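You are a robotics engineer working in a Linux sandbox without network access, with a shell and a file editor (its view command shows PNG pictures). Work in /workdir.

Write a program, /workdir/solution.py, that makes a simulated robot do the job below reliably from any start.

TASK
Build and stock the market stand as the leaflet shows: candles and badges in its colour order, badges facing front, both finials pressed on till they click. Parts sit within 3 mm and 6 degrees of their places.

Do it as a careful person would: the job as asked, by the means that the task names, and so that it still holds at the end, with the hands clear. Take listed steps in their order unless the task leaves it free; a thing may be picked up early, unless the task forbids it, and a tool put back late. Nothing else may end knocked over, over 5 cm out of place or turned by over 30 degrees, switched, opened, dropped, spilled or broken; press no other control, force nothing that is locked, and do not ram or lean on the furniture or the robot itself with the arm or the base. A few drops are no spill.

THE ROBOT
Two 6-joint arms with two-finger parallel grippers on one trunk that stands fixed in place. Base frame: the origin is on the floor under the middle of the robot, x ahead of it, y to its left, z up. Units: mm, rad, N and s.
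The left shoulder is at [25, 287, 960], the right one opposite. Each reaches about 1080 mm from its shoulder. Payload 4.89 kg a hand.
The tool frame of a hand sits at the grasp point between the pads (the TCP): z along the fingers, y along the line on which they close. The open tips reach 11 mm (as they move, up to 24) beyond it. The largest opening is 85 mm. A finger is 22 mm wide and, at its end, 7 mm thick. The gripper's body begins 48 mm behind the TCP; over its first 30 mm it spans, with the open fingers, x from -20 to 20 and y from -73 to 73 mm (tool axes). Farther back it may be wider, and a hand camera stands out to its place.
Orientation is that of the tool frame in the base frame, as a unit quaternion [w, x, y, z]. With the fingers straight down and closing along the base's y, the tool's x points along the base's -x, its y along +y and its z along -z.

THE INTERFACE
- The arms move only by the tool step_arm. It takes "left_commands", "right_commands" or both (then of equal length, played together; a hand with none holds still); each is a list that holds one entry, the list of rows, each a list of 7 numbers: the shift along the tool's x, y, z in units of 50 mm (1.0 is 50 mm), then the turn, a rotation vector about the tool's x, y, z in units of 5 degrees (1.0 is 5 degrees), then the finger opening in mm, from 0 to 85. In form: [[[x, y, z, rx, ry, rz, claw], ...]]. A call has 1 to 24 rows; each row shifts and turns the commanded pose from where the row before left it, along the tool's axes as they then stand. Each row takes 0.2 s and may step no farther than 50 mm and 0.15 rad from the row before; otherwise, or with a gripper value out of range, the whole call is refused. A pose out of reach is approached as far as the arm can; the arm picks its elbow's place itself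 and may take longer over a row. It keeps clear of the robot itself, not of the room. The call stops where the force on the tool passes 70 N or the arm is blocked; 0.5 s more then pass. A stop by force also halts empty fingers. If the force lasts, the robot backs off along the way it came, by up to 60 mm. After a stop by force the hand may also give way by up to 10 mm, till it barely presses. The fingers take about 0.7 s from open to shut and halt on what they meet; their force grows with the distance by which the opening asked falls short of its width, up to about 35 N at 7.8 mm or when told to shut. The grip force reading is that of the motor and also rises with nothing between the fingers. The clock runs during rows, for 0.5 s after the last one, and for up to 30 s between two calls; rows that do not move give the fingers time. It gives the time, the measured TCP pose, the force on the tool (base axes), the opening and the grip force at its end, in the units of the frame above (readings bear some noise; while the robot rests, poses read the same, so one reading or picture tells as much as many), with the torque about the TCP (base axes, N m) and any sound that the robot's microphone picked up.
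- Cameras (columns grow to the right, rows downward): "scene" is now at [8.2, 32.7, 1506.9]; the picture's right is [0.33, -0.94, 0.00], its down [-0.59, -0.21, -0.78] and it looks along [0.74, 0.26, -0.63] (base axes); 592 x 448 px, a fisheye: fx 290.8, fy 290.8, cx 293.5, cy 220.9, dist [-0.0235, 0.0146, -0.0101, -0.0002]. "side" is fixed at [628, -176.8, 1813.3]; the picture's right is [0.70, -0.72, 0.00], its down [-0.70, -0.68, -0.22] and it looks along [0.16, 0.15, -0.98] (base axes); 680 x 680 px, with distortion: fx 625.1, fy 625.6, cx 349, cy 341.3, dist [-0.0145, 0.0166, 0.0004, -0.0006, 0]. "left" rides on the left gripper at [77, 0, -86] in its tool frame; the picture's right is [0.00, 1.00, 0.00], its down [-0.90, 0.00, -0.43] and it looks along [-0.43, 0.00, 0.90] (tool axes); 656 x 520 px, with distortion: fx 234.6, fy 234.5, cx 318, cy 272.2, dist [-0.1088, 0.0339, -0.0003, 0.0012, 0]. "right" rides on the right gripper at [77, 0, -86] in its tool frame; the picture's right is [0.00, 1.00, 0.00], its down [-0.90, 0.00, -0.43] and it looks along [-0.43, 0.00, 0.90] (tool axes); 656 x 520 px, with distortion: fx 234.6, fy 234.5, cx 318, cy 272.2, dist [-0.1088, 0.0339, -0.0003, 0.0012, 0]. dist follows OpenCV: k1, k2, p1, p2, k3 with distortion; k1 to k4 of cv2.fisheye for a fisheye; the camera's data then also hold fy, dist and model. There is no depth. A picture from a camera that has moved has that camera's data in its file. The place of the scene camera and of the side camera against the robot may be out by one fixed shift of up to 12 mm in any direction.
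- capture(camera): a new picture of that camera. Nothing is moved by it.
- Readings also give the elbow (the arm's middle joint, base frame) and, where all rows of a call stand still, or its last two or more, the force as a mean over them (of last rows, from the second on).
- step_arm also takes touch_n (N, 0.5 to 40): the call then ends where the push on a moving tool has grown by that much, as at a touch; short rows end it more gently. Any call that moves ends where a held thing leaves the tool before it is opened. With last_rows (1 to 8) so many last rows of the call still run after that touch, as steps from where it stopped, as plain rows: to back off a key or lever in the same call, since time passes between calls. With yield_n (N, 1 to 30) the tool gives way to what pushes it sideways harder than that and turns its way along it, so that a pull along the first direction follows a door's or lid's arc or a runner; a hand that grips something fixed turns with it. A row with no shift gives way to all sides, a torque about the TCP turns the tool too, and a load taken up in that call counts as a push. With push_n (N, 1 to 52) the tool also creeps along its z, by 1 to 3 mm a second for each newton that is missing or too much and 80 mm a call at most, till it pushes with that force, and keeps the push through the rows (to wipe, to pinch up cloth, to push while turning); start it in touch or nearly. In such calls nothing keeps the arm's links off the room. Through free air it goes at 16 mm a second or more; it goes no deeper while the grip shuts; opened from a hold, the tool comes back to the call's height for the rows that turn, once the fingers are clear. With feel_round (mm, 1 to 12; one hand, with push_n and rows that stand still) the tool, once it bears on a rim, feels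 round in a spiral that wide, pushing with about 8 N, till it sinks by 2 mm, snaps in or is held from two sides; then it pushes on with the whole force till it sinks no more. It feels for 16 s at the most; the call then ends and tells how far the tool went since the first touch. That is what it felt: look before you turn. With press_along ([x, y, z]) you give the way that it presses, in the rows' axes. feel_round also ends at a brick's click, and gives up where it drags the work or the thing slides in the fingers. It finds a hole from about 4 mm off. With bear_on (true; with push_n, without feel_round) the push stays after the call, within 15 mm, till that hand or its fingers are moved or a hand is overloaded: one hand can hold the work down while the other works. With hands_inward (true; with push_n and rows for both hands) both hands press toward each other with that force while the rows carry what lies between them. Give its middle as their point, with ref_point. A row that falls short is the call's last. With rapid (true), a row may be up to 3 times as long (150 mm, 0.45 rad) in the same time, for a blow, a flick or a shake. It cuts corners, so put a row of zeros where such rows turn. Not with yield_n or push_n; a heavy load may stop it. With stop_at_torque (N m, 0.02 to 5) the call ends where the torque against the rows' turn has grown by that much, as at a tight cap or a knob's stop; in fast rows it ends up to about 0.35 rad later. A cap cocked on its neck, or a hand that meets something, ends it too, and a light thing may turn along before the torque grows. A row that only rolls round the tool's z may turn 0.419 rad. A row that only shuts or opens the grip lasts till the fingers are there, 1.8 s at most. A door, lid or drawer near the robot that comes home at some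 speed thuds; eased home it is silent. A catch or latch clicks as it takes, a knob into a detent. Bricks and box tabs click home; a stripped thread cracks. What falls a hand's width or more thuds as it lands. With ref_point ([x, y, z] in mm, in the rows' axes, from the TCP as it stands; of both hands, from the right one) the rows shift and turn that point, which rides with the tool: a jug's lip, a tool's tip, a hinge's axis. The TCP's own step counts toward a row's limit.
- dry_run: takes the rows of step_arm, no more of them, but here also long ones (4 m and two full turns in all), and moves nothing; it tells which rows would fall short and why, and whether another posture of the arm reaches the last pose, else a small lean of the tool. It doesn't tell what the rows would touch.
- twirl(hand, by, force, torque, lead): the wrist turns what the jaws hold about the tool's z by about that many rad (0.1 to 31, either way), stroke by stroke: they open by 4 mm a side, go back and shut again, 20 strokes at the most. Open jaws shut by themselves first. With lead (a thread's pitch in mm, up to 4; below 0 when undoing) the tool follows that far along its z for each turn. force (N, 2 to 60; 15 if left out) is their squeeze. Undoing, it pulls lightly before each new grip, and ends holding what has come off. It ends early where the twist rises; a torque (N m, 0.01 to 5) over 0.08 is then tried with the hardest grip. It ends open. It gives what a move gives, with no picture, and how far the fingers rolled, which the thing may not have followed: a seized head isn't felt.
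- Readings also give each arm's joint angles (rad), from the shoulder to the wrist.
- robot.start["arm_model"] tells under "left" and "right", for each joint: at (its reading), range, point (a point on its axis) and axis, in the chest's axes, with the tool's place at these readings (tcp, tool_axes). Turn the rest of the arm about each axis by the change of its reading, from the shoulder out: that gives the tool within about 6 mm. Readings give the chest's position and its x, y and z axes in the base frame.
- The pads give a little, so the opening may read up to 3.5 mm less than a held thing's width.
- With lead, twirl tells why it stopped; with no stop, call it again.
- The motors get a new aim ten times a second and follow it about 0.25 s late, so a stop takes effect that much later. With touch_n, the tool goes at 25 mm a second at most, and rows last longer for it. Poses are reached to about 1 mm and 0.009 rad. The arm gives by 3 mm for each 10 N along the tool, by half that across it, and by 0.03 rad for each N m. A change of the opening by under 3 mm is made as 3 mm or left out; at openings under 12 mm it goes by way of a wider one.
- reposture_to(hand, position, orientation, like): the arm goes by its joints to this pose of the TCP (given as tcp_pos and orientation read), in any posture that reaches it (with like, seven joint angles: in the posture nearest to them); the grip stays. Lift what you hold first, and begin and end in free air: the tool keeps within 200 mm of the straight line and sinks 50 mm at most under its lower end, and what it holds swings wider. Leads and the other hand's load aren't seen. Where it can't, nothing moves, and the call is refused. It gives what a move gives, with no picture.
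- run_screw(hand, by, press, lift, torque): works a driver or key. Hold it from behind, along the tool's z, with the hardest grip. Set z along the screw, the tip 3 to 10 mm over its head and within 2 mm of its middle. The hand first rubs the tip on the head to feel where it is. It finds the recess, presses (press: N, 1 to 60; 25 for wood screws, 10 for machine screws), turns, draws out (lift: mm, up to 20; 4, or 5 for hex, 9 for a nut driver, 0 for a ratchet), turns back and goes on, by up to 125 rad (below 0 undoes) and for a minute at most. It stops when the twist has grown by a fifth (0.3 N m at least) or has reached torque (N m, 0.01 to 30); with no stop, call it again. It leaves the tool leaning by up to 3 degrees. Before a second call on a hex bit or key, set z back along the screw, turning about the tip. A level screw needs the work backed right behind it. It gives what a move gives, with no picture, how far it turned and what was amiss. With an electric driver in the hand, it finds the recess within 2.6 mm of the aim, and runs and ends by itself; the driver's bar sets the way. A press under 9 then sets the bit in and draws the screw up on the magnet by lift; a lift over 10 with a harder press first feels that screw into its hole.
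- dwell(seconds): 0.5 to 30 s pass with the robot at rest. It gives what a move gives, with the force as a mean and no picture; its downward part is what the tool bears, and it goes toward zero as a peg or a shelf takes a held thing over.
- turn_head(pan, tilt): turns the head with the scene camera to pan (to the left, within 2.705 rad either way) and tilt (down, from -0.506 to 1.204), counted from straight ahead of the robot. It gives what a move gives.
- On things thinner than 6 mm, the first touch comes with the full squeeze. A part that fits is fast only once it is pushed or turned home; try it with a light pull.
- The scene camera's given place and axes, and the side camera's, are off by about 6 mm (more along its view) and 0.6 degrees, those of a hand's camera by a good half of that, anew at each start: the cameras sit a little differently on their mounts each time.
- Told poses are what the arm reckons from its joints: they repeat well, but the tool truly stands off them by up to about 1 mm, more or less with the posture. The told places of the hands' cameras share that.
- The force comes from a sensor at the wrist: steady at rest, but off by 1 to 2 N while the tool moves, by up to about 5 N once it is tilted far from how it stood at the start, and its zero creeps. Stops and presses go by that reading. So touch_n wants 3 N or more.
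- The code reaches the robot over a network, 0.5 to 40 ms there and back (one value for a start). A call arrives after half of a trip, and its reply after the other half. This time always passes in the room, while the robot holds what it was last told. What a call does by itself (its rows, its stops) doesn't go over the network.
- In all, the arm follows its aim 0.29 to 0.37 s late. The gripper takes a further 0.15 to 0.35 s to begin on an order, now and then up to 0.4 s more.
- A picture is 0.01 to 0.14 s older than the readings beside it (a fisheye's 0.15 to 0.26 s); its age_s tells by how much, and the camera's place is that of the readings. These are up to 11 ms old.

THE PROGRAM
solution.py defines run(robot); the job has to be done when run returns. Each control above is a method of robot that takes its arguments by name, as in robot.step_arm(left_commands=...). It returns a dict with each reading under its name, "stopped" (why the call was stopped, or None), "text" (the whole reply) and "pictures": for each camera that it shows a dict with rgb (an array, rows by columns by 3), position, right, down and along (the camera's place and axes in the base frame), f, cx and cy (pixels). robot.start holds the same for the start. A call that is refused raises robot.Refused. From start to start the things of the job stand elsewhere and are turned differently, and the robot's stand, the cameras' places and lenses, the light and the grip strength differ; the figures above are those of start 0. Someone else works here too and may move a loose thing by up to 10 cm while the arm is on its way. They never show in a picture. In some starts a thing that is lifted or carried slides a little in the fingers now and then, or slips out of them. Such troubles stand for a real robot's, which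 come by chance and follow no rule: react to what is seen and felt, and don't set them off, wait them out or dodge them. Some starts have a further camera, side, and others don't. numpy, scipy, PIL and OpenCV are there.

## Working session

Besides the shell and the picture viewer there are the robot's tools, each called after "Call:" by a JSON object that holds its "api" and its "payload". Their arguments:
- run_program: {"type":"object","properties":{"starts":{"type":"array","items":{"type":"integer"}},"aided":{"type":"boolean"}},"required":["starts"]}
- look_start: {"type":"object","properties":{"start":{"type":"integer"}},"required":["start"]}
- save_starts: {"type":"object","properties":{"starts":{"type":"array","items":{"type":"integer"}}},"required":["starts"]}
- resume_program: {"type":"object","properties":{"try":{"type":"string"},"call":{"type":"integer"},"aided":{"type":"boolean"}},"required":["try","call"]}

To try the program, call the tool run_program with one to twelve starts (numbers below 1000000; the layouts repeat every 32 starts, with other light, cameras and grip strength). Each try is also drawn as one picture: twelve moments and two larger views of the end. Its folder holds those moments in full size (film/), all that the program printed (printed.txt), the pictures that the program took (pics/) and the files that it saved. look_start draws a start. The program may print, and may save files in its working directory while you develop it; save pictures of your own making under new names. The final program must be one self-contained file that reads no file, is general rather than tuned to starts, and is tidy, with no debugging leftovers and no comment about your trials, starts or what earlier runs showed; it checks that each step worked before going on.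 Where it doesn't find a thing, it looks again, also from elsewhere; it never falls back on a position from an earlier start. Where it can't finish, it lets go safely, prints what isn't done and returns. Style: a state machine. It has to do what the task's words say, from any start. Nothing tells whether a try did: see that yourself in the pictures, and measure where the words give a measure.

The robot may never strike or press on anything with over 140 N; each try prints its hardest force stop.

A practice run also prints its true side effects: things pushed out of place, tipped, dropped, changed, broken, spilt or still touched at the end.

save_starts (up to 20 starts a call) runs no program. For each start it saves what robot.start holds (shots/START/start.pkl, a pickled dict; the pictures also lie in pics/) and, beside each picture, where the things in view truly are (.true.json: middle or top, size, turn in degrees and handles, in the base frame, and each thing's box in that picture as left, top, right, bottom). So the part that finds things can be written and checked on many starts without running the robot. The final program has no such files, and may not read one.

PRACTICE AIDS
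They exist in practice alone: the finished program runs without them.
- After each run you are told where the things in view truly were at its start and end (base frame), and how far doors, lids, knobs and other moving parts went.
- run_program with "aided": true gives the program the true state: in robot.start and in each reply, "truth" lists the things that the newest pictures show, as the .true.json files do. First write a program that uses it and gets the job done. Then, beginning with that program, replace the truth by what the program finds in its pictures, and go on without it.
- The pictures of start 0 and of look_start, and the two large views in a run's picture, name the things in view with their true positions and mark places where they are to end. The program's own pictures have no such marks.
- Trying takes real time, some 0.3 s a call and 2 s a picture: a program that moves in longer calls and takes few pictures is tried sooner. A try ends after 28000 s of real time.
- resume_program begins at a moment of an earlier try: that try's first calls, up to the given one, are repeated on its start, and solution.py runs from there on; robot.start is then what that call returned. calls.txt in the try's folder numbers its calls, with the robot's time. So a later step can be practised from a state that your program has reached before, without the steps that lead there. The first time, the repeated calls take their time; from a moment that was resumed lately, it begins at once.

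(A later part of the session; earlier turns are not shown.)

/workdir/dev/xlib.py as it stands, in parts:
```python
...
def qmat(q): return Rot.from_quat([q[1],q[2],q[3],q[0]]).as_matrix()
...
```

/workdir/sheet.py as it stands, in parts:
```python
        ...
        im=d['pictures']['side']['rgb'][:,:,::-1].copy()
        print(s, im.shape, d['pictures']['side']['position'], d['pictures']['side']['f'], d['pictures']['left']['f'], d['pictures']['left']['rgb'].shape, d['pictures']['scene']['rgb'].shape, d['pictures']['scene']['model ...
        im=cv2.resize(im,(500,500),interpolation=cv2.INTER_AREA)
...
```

View /workdir/v/a.png

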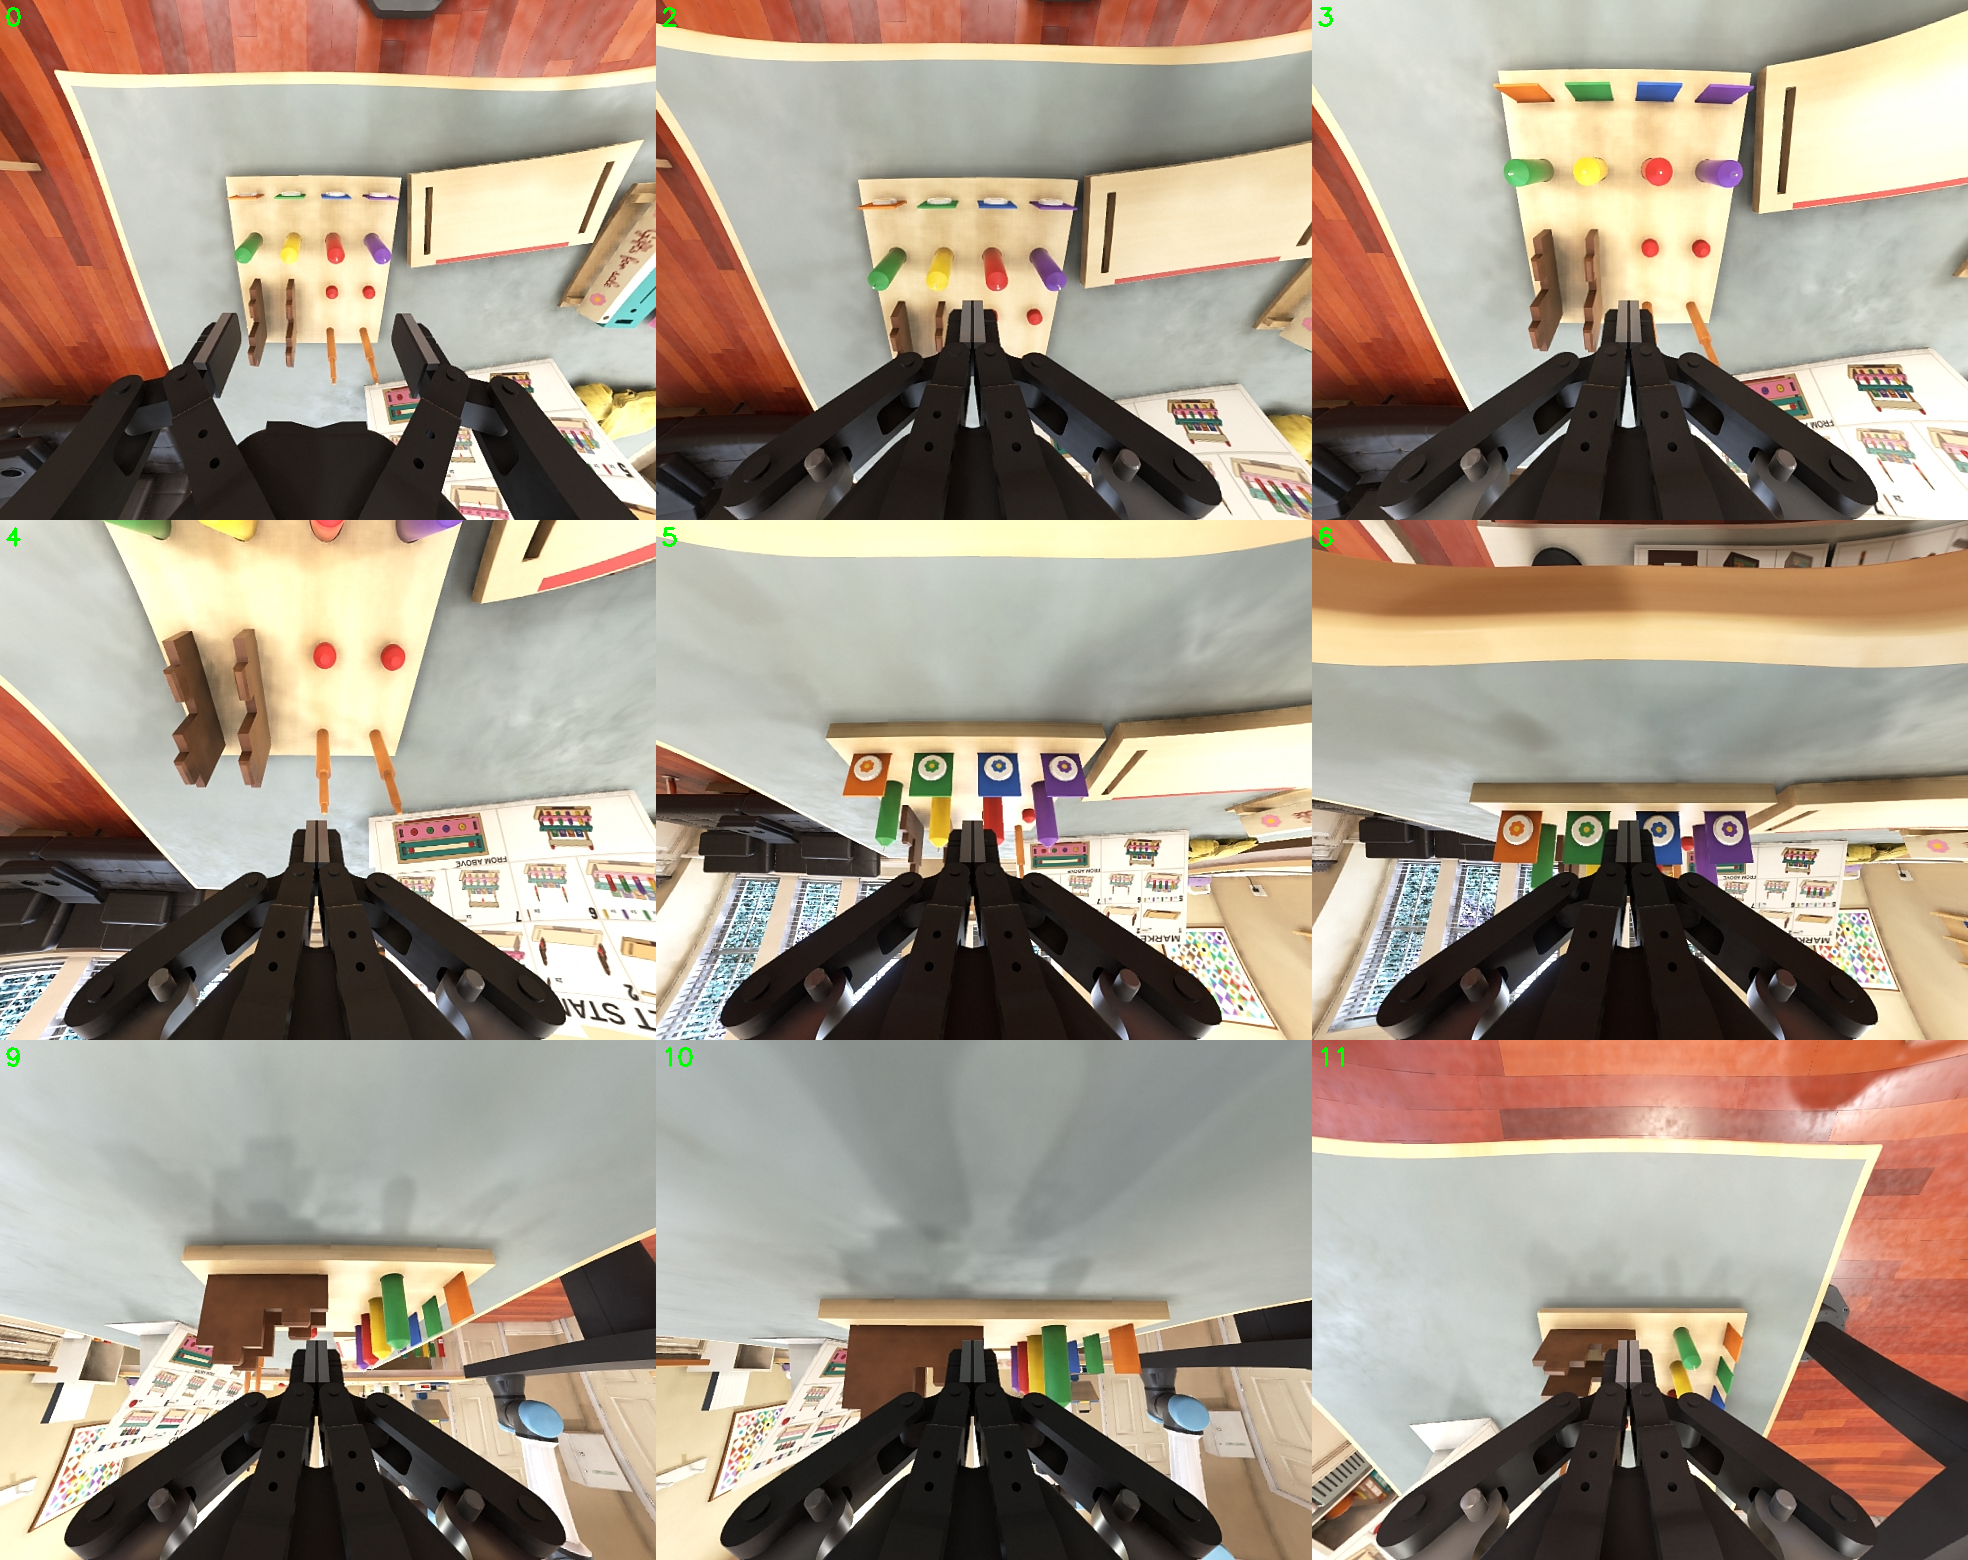

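View /workdir/v/b.png

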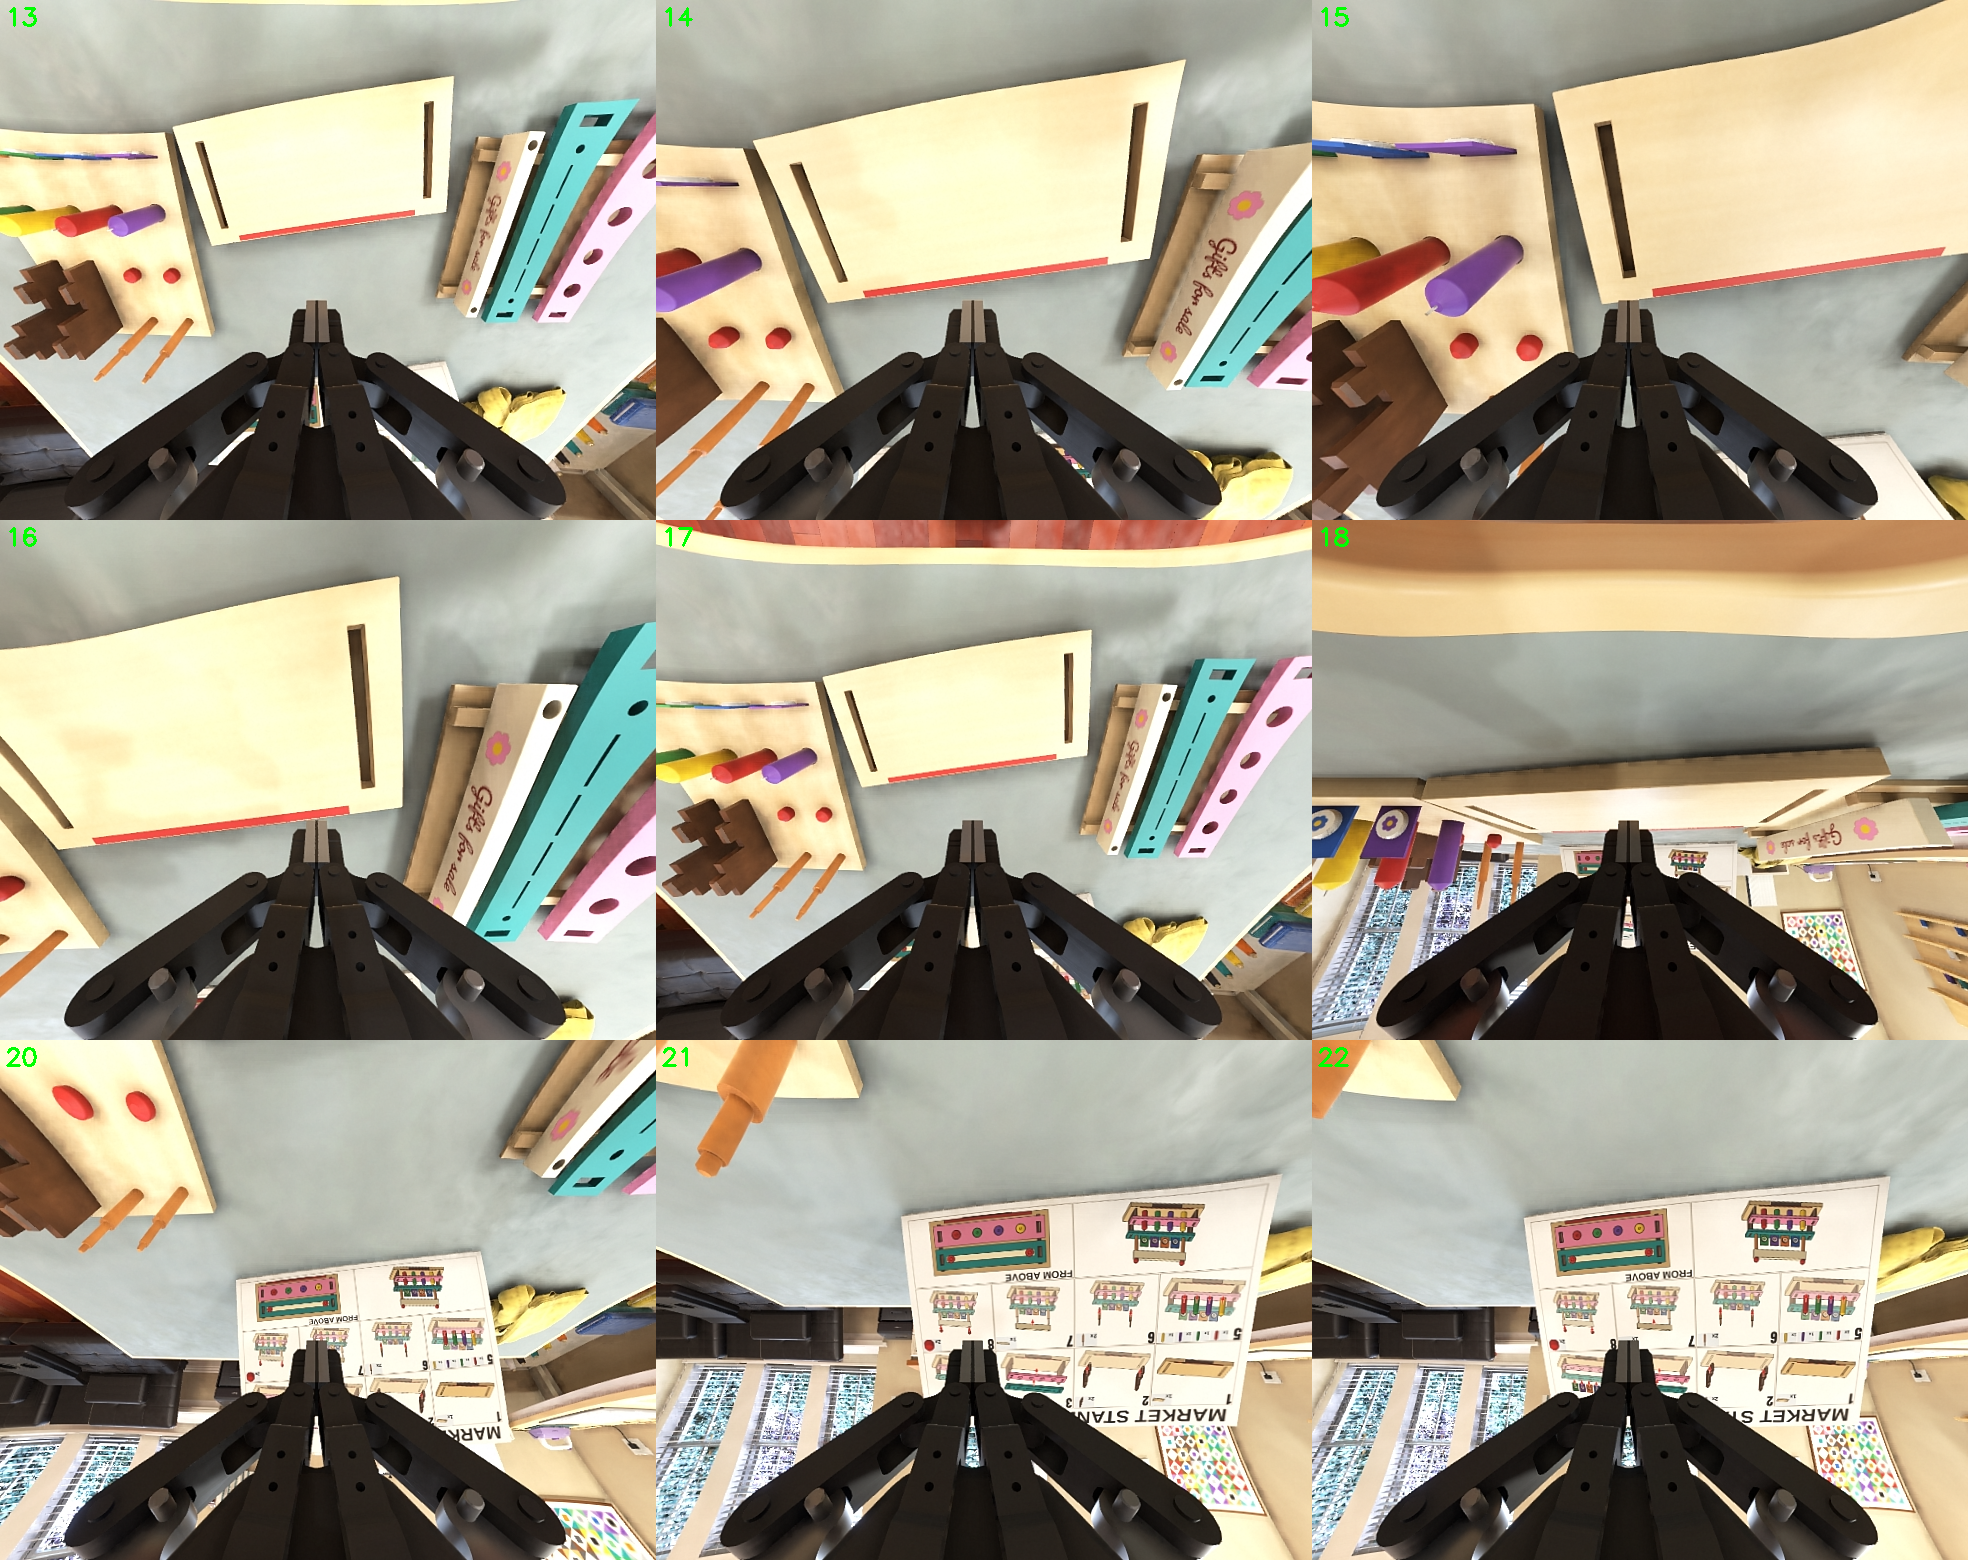

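View /workdir/v/c.png

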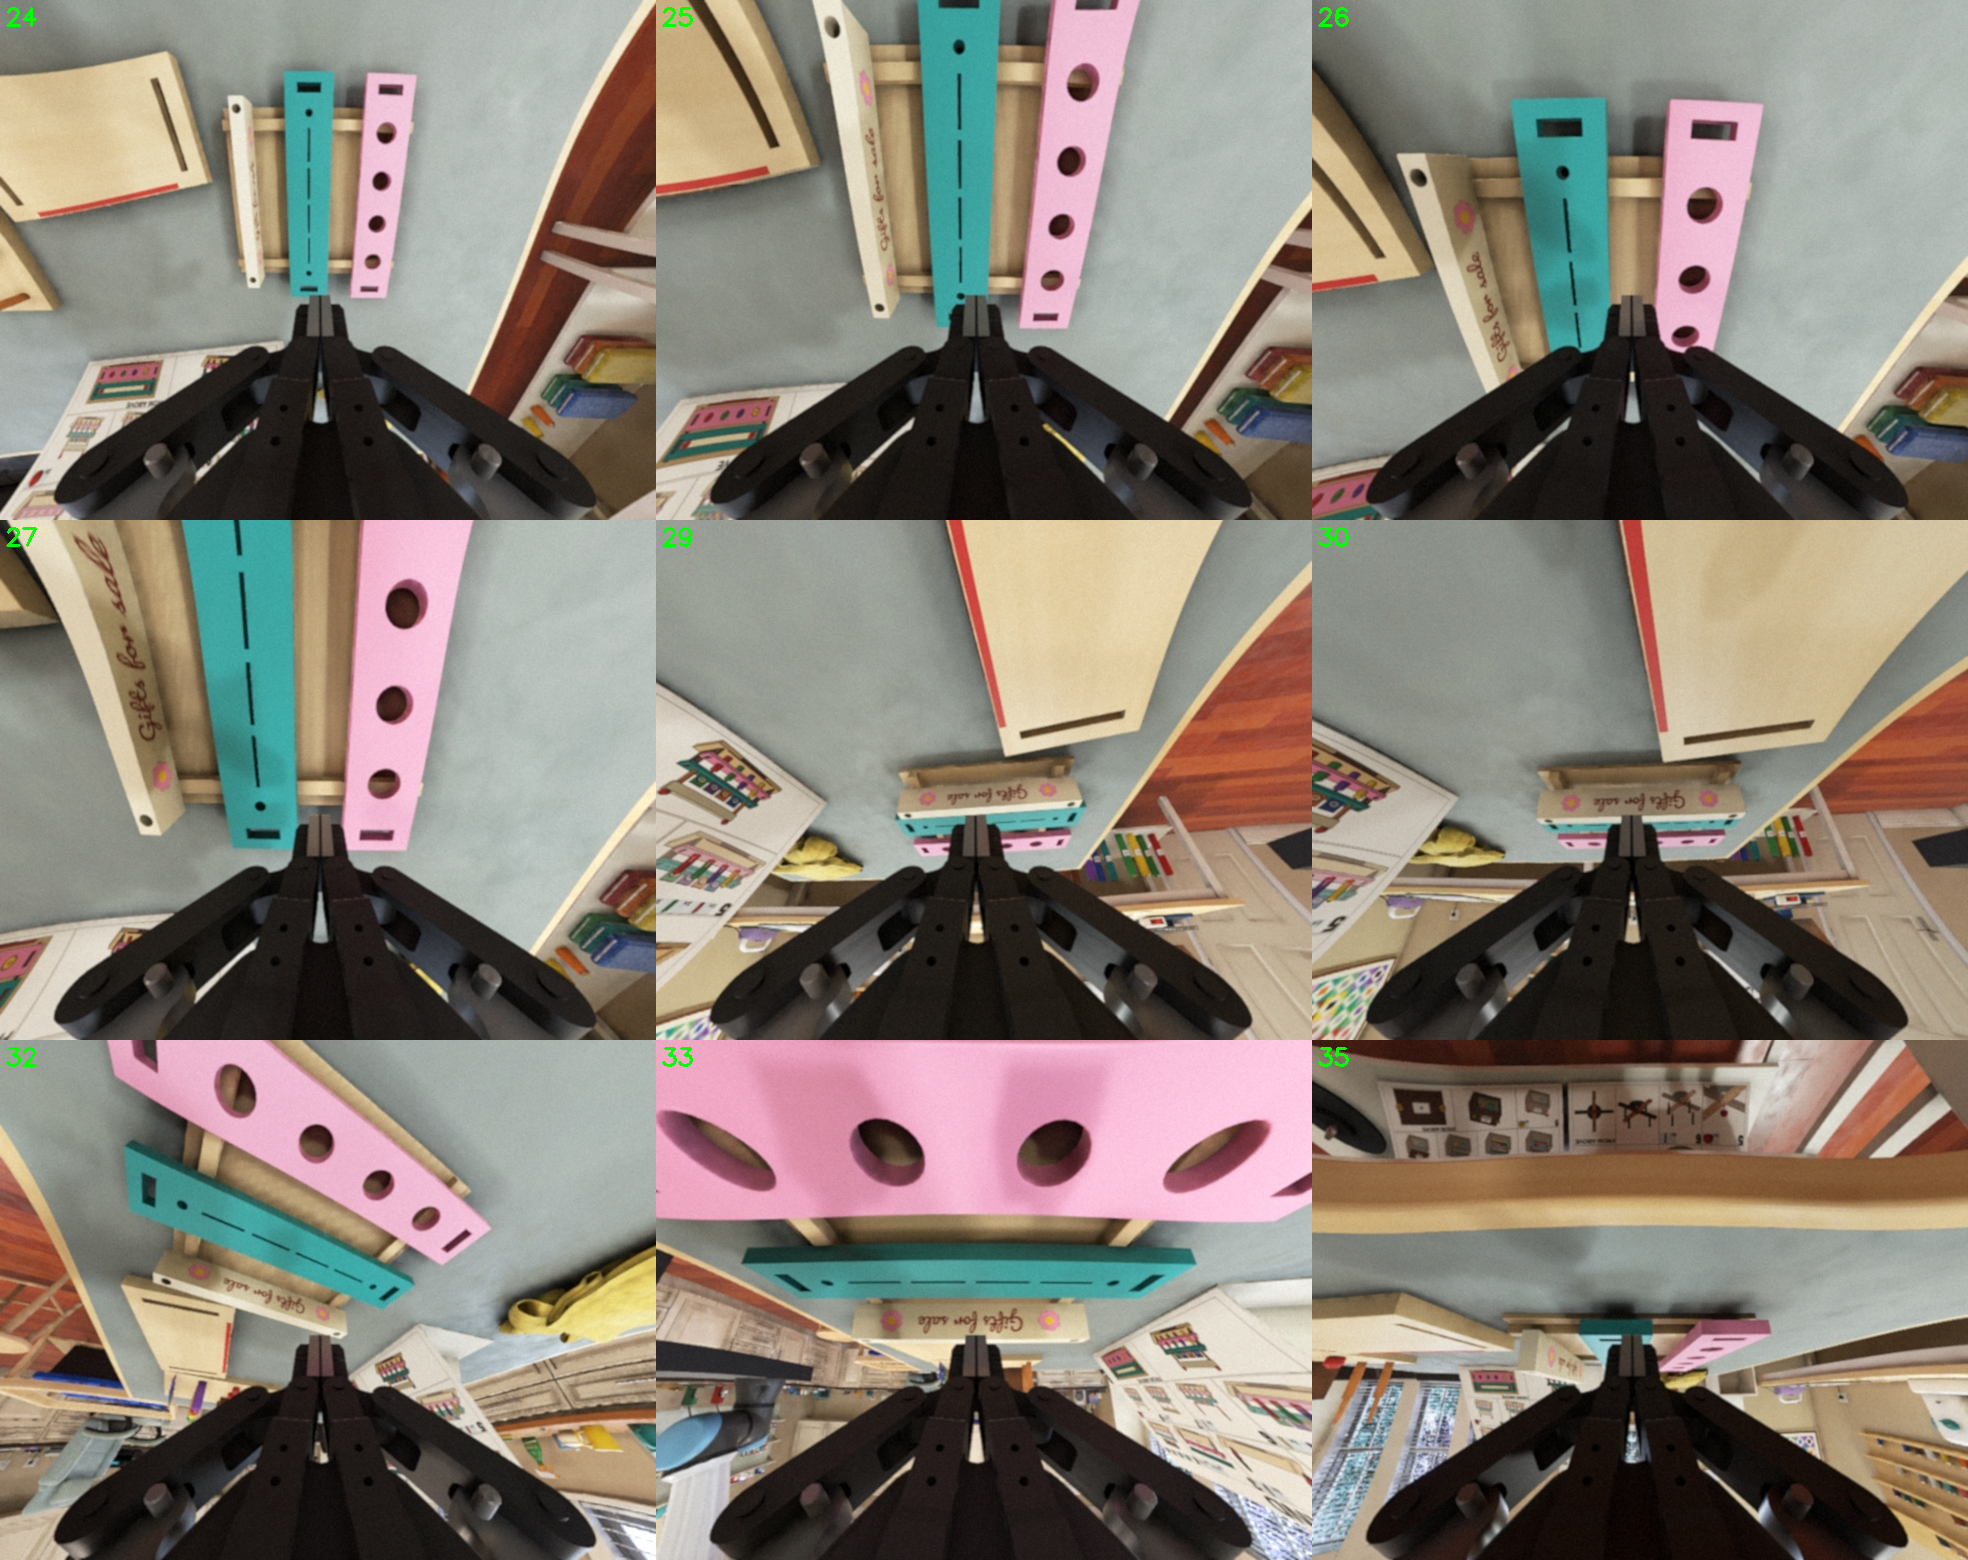

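```bash
cd /workdir; cat > dev/rect.py <<'E'
import pickle,cv2,numpy as np
def proj(s,P):
    R=np.array([s['right'],s['down'],s['along']]); c=(P-s['position'])@R.T
    x,y=c[...,0]/c[...,2],c[...,1]/c[...,2]; k1,k2,p1,p2,k3=s['dist']; r2=x*x+y*y
    d=1+k1*r2+k2*r2*r2
    return np.stack([s['f']*(x*d+2*p1*x*y+p2*(r2+2*x*x))+s['cx'], s['fy']*(y*d+p1*(r2+2*y*y)+2*p2*x*y)+s['cy']],-1)
def rect(s,o,u,v,ur,vr,k=5,grid=10,pr=proj):
    a=np.arange(ur[0],ur[1],1/k); b=np.arange(vr[1],vr[0],-1/k)
    P=np.array(o,float)+a[None,:,None]*np.array(u,float)+b[:,None,None]*np.array(v,float)
    m=pr(s,P).astype(np.float32)
    im=cv2.remap(np.ascontiguousarray(s['rgb'][:,:,::-1]),m[...,0],m[...,1],cv2.INTER_CUBIC)
    if grid:
        ov=im.copy()
        for g in range(-500,500,grid):
            x=int(round((g-ur[0])*k)); y=int(round((vr[1]-g)*k))
            cv2.line(ov,(x,0),(x,im.shape[0]),(255,0,0),1); cv2.line(ov,(0,y),(im.shape[1],y),(255,0,0),1)
        im=cv2.addWeighted(im,.75,ov,.25,0)
        for g in range(-500,500,2*grid):
            x=int(round((g-ur[0])*k)); y=int(round((vr[1]-g)*k))
            cv2.putText(im,str(g),(x,12),0,.4,(0,0,0),1); cv2.putText(im,str(g),(0,y),0,.4,(0,0,0),1)
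    return im
def ax(y): 
    y=np.radians(y); return (np.cos(y),np.sin(y),0),(-np.sin(y),np.cos(y),0)
if __name__=='__main__':
    sh=pickle.load(open('runs/004_start0/shots.pkl','rb'))
    a=rect(sh[14],(777,-14,760),*ax(99),(-160,160),(-80,80),4)
    b=rect(sh[25],(847,276,768),*ax(-1),(-160,160),(-90,130),4)
    cv2.imwrite('v/a.png',np.vstack([a,b]))
    c=rect(sh[9],(950,-399.5,744),(1,0,0),(0,0,1),(-80,80),(-10,135),5)
    d=rect(sh[5],(757,-305,744),(0,1,0),(0,0,1),(-60,60),(-10,135),5)
    e=rect(sh[13],(995,-245,744),(0,1,0),(0,0,1),(-50,50),(-10,135),5)
    cv2.imwrite('v/b.png',np.hstack([c,d,e]))
E
python3 dev/rect.py
```

```text
(no output)
```

View /workdir/v/a.png

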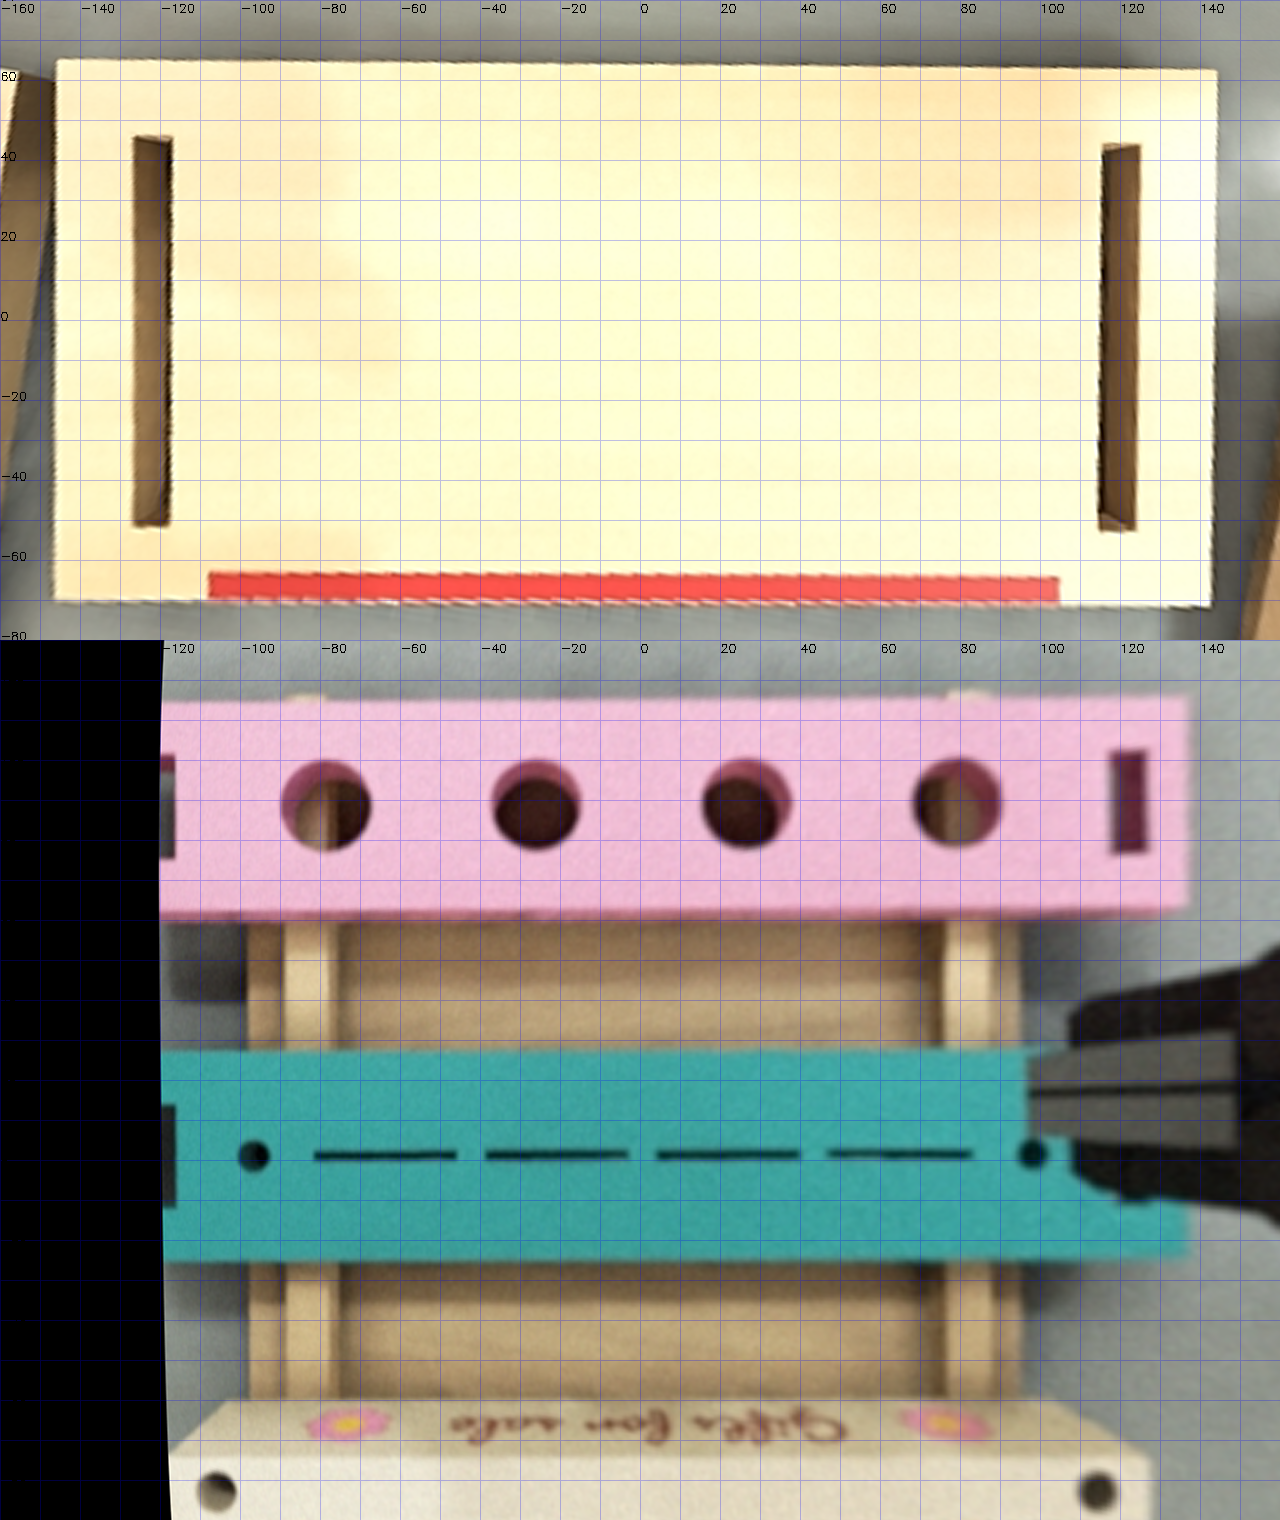

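View /workdir/v/b.png

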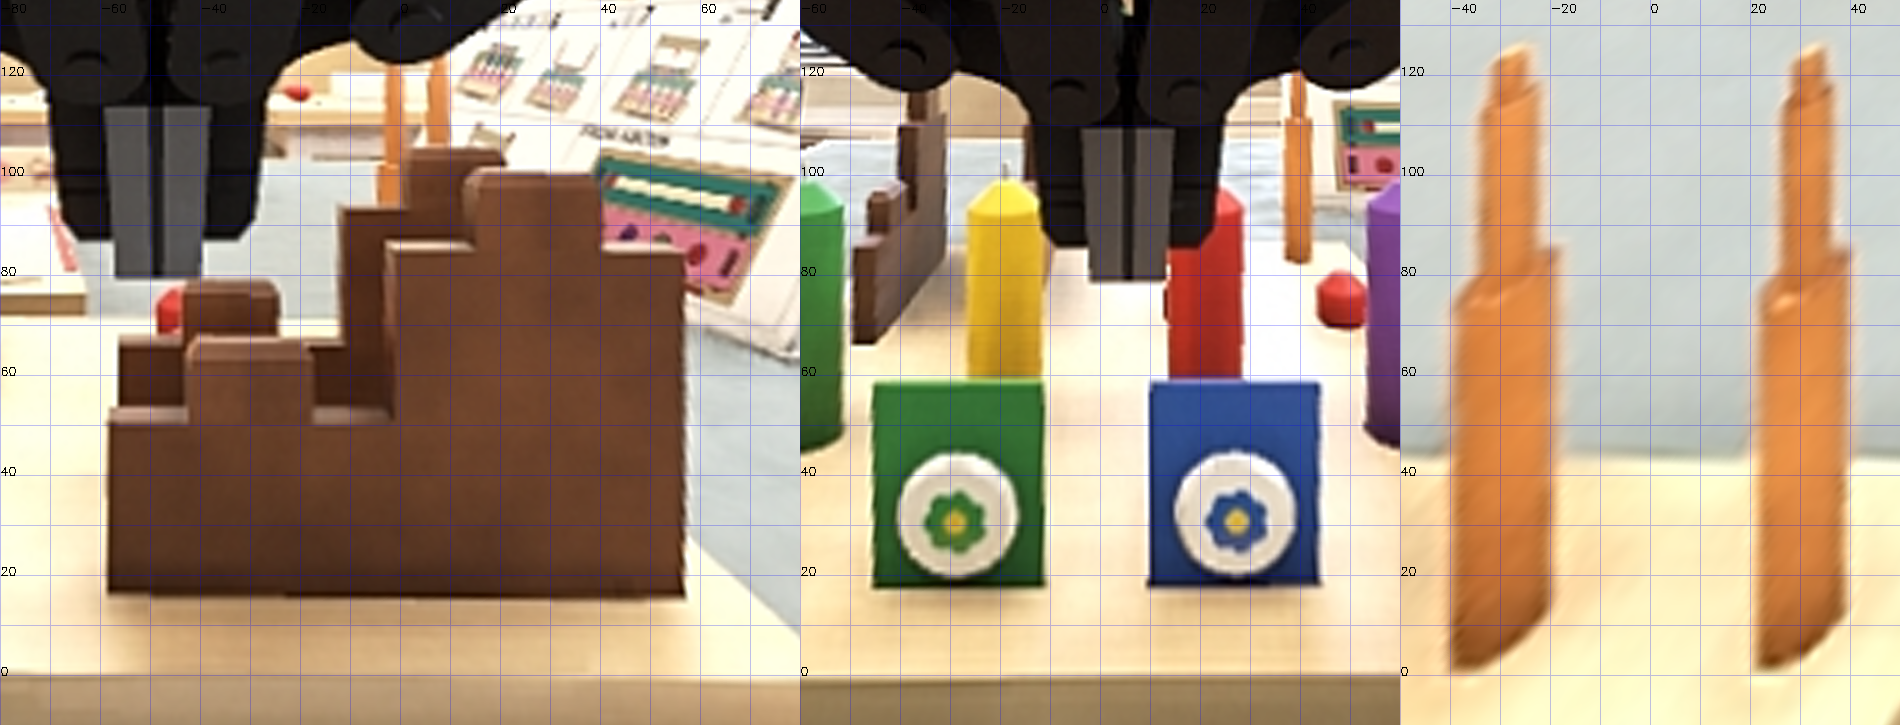

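```bash
cd /workdir; cat > dev/a_geom.py <<'E'
import itertools

import cv2
import numpy as np
from scipy.ndimage import gaussian_filter1d
from scipy.spatial.transform import Rotation

# ---------------------------------------------------------------------------
# Geometry helpers (mm; poses are 4 x 4 matrices)
# ---------------------------------------------------------------------------

EX, EY, EZ = np.eye(3)


def unit(v):
    v = np.asarray(v, float)
    return v / np.maximum(np.linalg.norm(v, axis=-1, keepdims=True), 1e-9)


def pose(position=(0, 0, 0), axes=None):
    T = np.eye(4)
    T[:3, 3] = position
    if axes is not None:
        T[:3, :3] = axes
    return T


def shift(x=0.0, y=0.0, z=0.0):
    return pose((x, y, z))


def spin(vector):
    """Rotation matrix of a rotation vector in rad."""
    return cv2.Rodrigues(np.asarray(vector, float))[0]


def turn(axis, degrees):
    return pose(axes=spin(np.asarray(axis, float) * np.radians(degrees)))


def rotvec(R):
    return Rotation.from_matrix(R[:3, :3]).as_rotvec()


def inverse(T):
    return pose(-T[:3, :3].T @ T[:3, 3], T[:3, :3].T)


def carry(T, points):
    return np.asarray(points, float) @ T[:3, :3].T + T[:3, 3]


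def nudged(T, twist):
    """T shifted and turned by a small twist given in its own axes."""
    return T @ pose(twist[:3], spin(twist[3:]))


def twist_between(A, B):
    D = inverse(A) @ B
    return np.r_[D[:3, 3], rotvec(D)]


def distance(A, B):
    return float(np.linalg.norm(A[:3, 3] - B[:3, 3]))


def angle(A, B):
    return float(np.degrees(np.linalg.norm(rotvec(A[:3, :3].T @ B[:3, :3]))))


def yaw_of(T):
    return float(np.degrees(np.arctan2(T[1, 0], T[0, 0])))


def lean_of(T):
    return float(np.degrees(np.arccos(np.clip(T[2, 2], -1, 1))))


def at_height(T, z):
    return pose((T[0, 3], T[1, 3], z), T[:3, :3])


E
cat > dev/old_shape.py <<'E'
E
python3 - <<'E'
import pickle,numpy as np
for s in range(0,32,4):
    d=pickle.load(open(f'/workdir/shots/{s}/start.pkl','rb'))
    for h in ('left','right'):
        p=d['pictures'][h]; m=d['arm_model'][h]
        A=np.array(m['tool_axes']).T; t=np.array(m['tcp'])+d['chest position']
        print(s,h,np.round(A.T@(p['position']-t),2),np.round(A.T@p['along'],4),np.round(A.T@p['right'],4),p['f'],p['cx'],p['cy'],p['dist'], np.median(p['rgb'].reshape(-1,3),0))
E
```

```text
0 left [ 76.38  -0.22 -86.13] [-4.300e-01 -9.000e-04  9.029e-01] [-7.e-04  1.e+00  6.e-04] 234.6 318.0 272.2 [-0.1088  0.0339 -0.0003  0.0012  0.    ] [159.  92.  72.]
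0 right [ 75.66   0.74 -86.45] [-0.4299 -0.0013  0.9029] [-8.0e-04  1.0e+00  1.1e-03] 234.6 318.0 272.2 [-0.1088  0.0339 -0.0003  0.0012  0.    ] [211. 121.  93.]
4 left [ 76.58  -0.31 -86.02] [-4.301e-01  6.000e-04  9.028e-01] [-5.e-04  1.e+00 -9.e-04] 234.6 318.0 272.2 [-0.1088  0.0339 -0.0003  0.0012  0.    ] [158. 101.  82.]
4 right [ 76.18   0.93 -85.92] [-4.300e-01  4.000e-04  9.029e-01] [-8.e-04  1.e+00 -9.e-04] 234.6 318.0 272.2 [-0.1088  0.0339 -0.0003  0.0012  0.    ] [180. 111.  89.]
8 left [ 7.655e+01  2.000e-02 -8.614e+01] [-0.4308  0.0011  0.9025] [ 1.8e-03  1.0e+00 -3.0e-04] 234.6 318.0 272.2 [-0.1088  0.0339 -0.0003  0.0012  0.    ] [165. 104.  81.]
8 right [ 75.57   0.82 -86.22] [-0.4306  0.0012  0.9026] [ 2.e-03  1.e+00 -4.e-04] 234.6 318.0 272.2 [-0.1088  0.0339 -0.0003  0.0012  0.    ] [175. 101.  76.]
12 left [ 76.52  -0.42 -85.97] [-4.297e-01 -6.000e-04  9.030e-01] [-3.e-04  1.e+00  5.e-04] 234.6 318.0 272.2 [-0.1088  0.0339 -0.0003  0.0012  0.    ] [155.  93.  73.]
12 right [ 75.77   0.67 -86.13] [-4.298e-01 -6.000e-04  9.030e-01] [-1.e-04  1.e+00  6.e-04] 234.6 318.0 272.2 [-0.1088  0.0339 -0.0003  0.0012  0.    ] [166.  99.  75.]
16 left [ 76.33  -0.29 -85.76] [-4.307e-01 -6.000e-04  9.025e-01] [-1.7e-03  1.0e+00 -1.0e-04] 234.6 318.0 272.2 [-0.1088  0.0339 -0.0003  0.0012  0.    ] [159. 103.  83.]
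16 right [ 75.67   0.61 -85.92] [-4.305e-01 -6.000e-04  9.025e-01] [-1.7e-03  1.0e+00 -2.0e-04] 234.6 318.0 272.2 [-0.1088  0.0339 -0.0003  0.0012  0.    ] [172.  97.  72.]
20 left [ 76.34  -0.46 -85.95] [-4.305e-01  7.000e-04  9.026e-01] [-6.e-04  1.e+00 -1.e-03] 234.6 318.0 272.2 [-0.1088  0.0339 -0.0003  0.0012  0.    ] [162.  95.  76.]
20 right [ 75.83   0.45 -86.18] [-4.301e-01  9.000e-04  9.028e-01] [-7.0e-04  1.0e+00 -1.2e-03] 234.6 318.0 272.2 [-0.1088  0.0339 -0.0003  0.0012  0.    ] [184. 109.  86.]
24 left [ 76.31   0.09 -85.78] [-4.300e-01 -2.000e-04  9.028e-01] [5.e-04 1.e+00 4.e-04] 234.6 318.0 272.2 [-0.1088  0.0339 -0.0003  0.0012  0.    ] [165. 100.  80.]
24 right [ 75.68   0.89 -86.01] [-0.4299  0.      0.9029] [7.e-04 1.e+00 3.e-04] 234.6 318.0 272.2 [-0.1088  0.0339 -0.0003  0.0012  0.    ] [169.  95.  70.]
28 left [ 7.642e+01 -4.000e-02 -8.627e+01] [-0.43   -0.0011  0.9029] [2.0e-04 1.0e+00 1.3e-03] 234.6 318.0 272.2 [-0.1088  0.0339 -0.0003  0.0012  0.    ] [163. 102.  83.]
28 right [ 75.63   0.68 -86.18] [-4.300e-01 -9.000e-04  9.029e-01] [-0.      1.      0.0011] 234.6 318.0 272.2 [-0.1088  0.0339 -0.0003  0.0012  0.    ] [176.  102.   77.5]
```

```bash
cd /workdir; python3 - <<'E'
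import pickle,numpy as np,sys
sys.path.insert(0,'dev')
from xlib import *
np.set_printoptions(suppress=True,precision=2,linewidth=200)
sh=pickle.load(open('runs/004_start0/shots.pkl','rb'))
th=np.arcsin(0.4300)
M=np.array([[0,1,0],[-np.cos(th),0,-np.sin(th)],[-np.sin(th),0,np.cos(th)]]).T
for i,s in enumerate(sh):
    h=s['cam']; st=s['state']; R=qmat(st[h+'_orientation']); p=np.array(st[h+'_tcp_pos'])
    C=np.array([s['right'],s['down'],s['along']]).T
    R2=C@M.T
    print(i,h,p,R2.T@(s['position']-p), np.degrees(Rot.from_matrix(R.T@R2).as_rotvec()), s['age_s'])
E
cat runs/004_start0/calls.txt | head -8 | cut -c1-250
```

```text
0 right [ 800.5 -299.6  999.8] [ 75.55   0.5  -85.89] [0.01 0.01 0.  ] 0.027
1 right [ 800.3 -299.8  999.6] [ 75.64   0.46 -85.89] [ 0.08 -0.07  0.01] 0.038
2 right [ 800.2 -299.9  930.2] [ 75.53   0.74 -86.23] [ 0.03  0.05 -0.  ] 0.035
3 right [ 900.  -299.5  930.2] [ 75.17   0.43 -86.09] [0.09 0.01 0.07] 0.022
4 right [ 959.6 -280.8  930.6] [ 75.79   0.7  -86.01] [0.04 0.   0.1 ] 0.032
5 right [ 700.7 -298.5  859.7] [ 75.39   0.57 -85.89] [ 0.1  -0.05  0.06] 0.05
6 right [ 690.4 -300.2  799.4] [ 75.47   0.65 -86.15] [ 0.11 -0.    0.06] 0.046
7 right [ 800.4 -300.   950.6] [ 75.85   0.69 -86.07] [ 0.15 -0.01 -0.02] 0.042
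8 right [ 900.1 -450.   950.9] [ 75.61   0.74 -85.93] [-0.06  0.05  0.07] 0.045
9 right [ 900.1 -479.8  860.8] [ 75.75   0.62 -86.12] [-0.   -0.08  0.04] 0.024
10 right [ 900.2 -479.3  799.5] [ 75.56   0.76 -86.08] [-0.01  0.16  0.07] 0.053
11 right [ 899.2 -480.4  949.3] [ 75.8    0.97 -86.12] [-0.03  0.05  0.11] 0.049
12 right [ 799.3 -199.9  999.1] [ 75.44   0.53 -86.34] [0.05 0.01 0.02] 0.025
13 right [849.9 -13.6 951.5] [ 75.42   0.79 -85.86] [-0.01  0.04  0.1 ] 0.046
14 right [830.2 -13.2 850. ] [ 75.48   0.75 -86.05] [ 0.04 -0.04  0.11] 0.039
15 right [ 849.6 -130.5  820.5] [ 75.59   0.91 -86.24] [ 0.09  0.   -0.  ] 0.027
16 right [819.2  80.6 818.9] [ 75.43   0.65 -85.92] [ 0.06 -0.01  0.01] 0.049
17 right [819.7  -0.6 950.5] [ 75.64   0.73 -86.4 ] [0.09 0.04 0.09] 0.036
18 right [699.7 -19.6 800.4] [ 75.41   0.72 -86.24] [ 0.1  -0.01  0.02] 0.048
19 right [800.1 -20.1 999. ] [ 75.55   0.81 -86.37] [ 0.03 -0.02 -0.  ] 0.043
20 right [ 978.5  -47.9 1000. ] [ 75.83   0.92 -86.27] [ 0.05 -0.06 -0.02] 0.037
21 right [1049.7 -100.2  950.5] [ 75.32   0.59 -86.49] [ 0.09  0.02 -0.02] 0.041
22 right [1048.1  -56.2  949.6] [ 75.63   0.55 -86.  ] [ 0.08 -0.09  0.02] 0.052
23 right [ 698.5 -349.9 1048.8] [ 75.62   1.13 -86.02] [ 0.1  -0.04  0.09] 0.041
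24 left [880.  289.  980.6] [ 76.44  -0.34 -86.09] [ 0.05 -0.07  0.02] 0.052
25 left [900.7 290.  879.9] [ 76.26  -0.08 -85.9 ] [-0.02  0.05 -0.  ] 0.039
26 left [819.  320.3 830.3] [ 76.42   0.01 -85.92] [0.12 0.03 0.08] 0.049
27 left [940.6 319.3 829.7] [ 76.52  -0.29 -85.93] [ 0.02 -0.07  0.08] 0.029
28 left [849.8 202.6 899.5] [ 76.83  -0.35 -86.02] [ 0.03 -0.06  0.  ] 0.046
29 left [849.2  71.1 899.6] [ 76.59  -0.08 -85.8 ] [-0.04  0.03  0.05] 0.039
30 left [848.3  84.5 859.7] [ 76.29  -0.25 -86.04] [ 0.13 -0.01  0.07] 0.036
31 left [850.  100.9 950.2] [ 76.36  -0.22 -85.85] [0.02 0.04 0.05] 0.029
32 left [849.8 320.2 901.2] [ 76.22  -0.31 -86.21] [ 0.   -0.08  0.01] 0.052
33 left [849.8 299.3 830.3] [ 76.53  -0.01 -86.09] [ 0.05 -0.05  0.06] 0.051
34 left [850.  320.4 949.9] [ 76.6   -0.51 -86.14] [ 0.06 -0.08  0.07] 0.028
35 left [660.8 290.4 799.3] [ 76.25  -0.31 -85.92] [ 0.07  0.01 -0.01] 0.023
36 left [ 660.4  290.9 1000.3] [ 76.2   -0.27 -86.02] [0.07 0.02 0.09] 0.029
1 2.1 s step_arm
2 3.9 s step_arm
3 3.9 s capture
4 6.6 s step_arm
5 6.6 s capture
6 7.7 s step_arm
7 7.7 s capture
8 8.9 s step_arm
```

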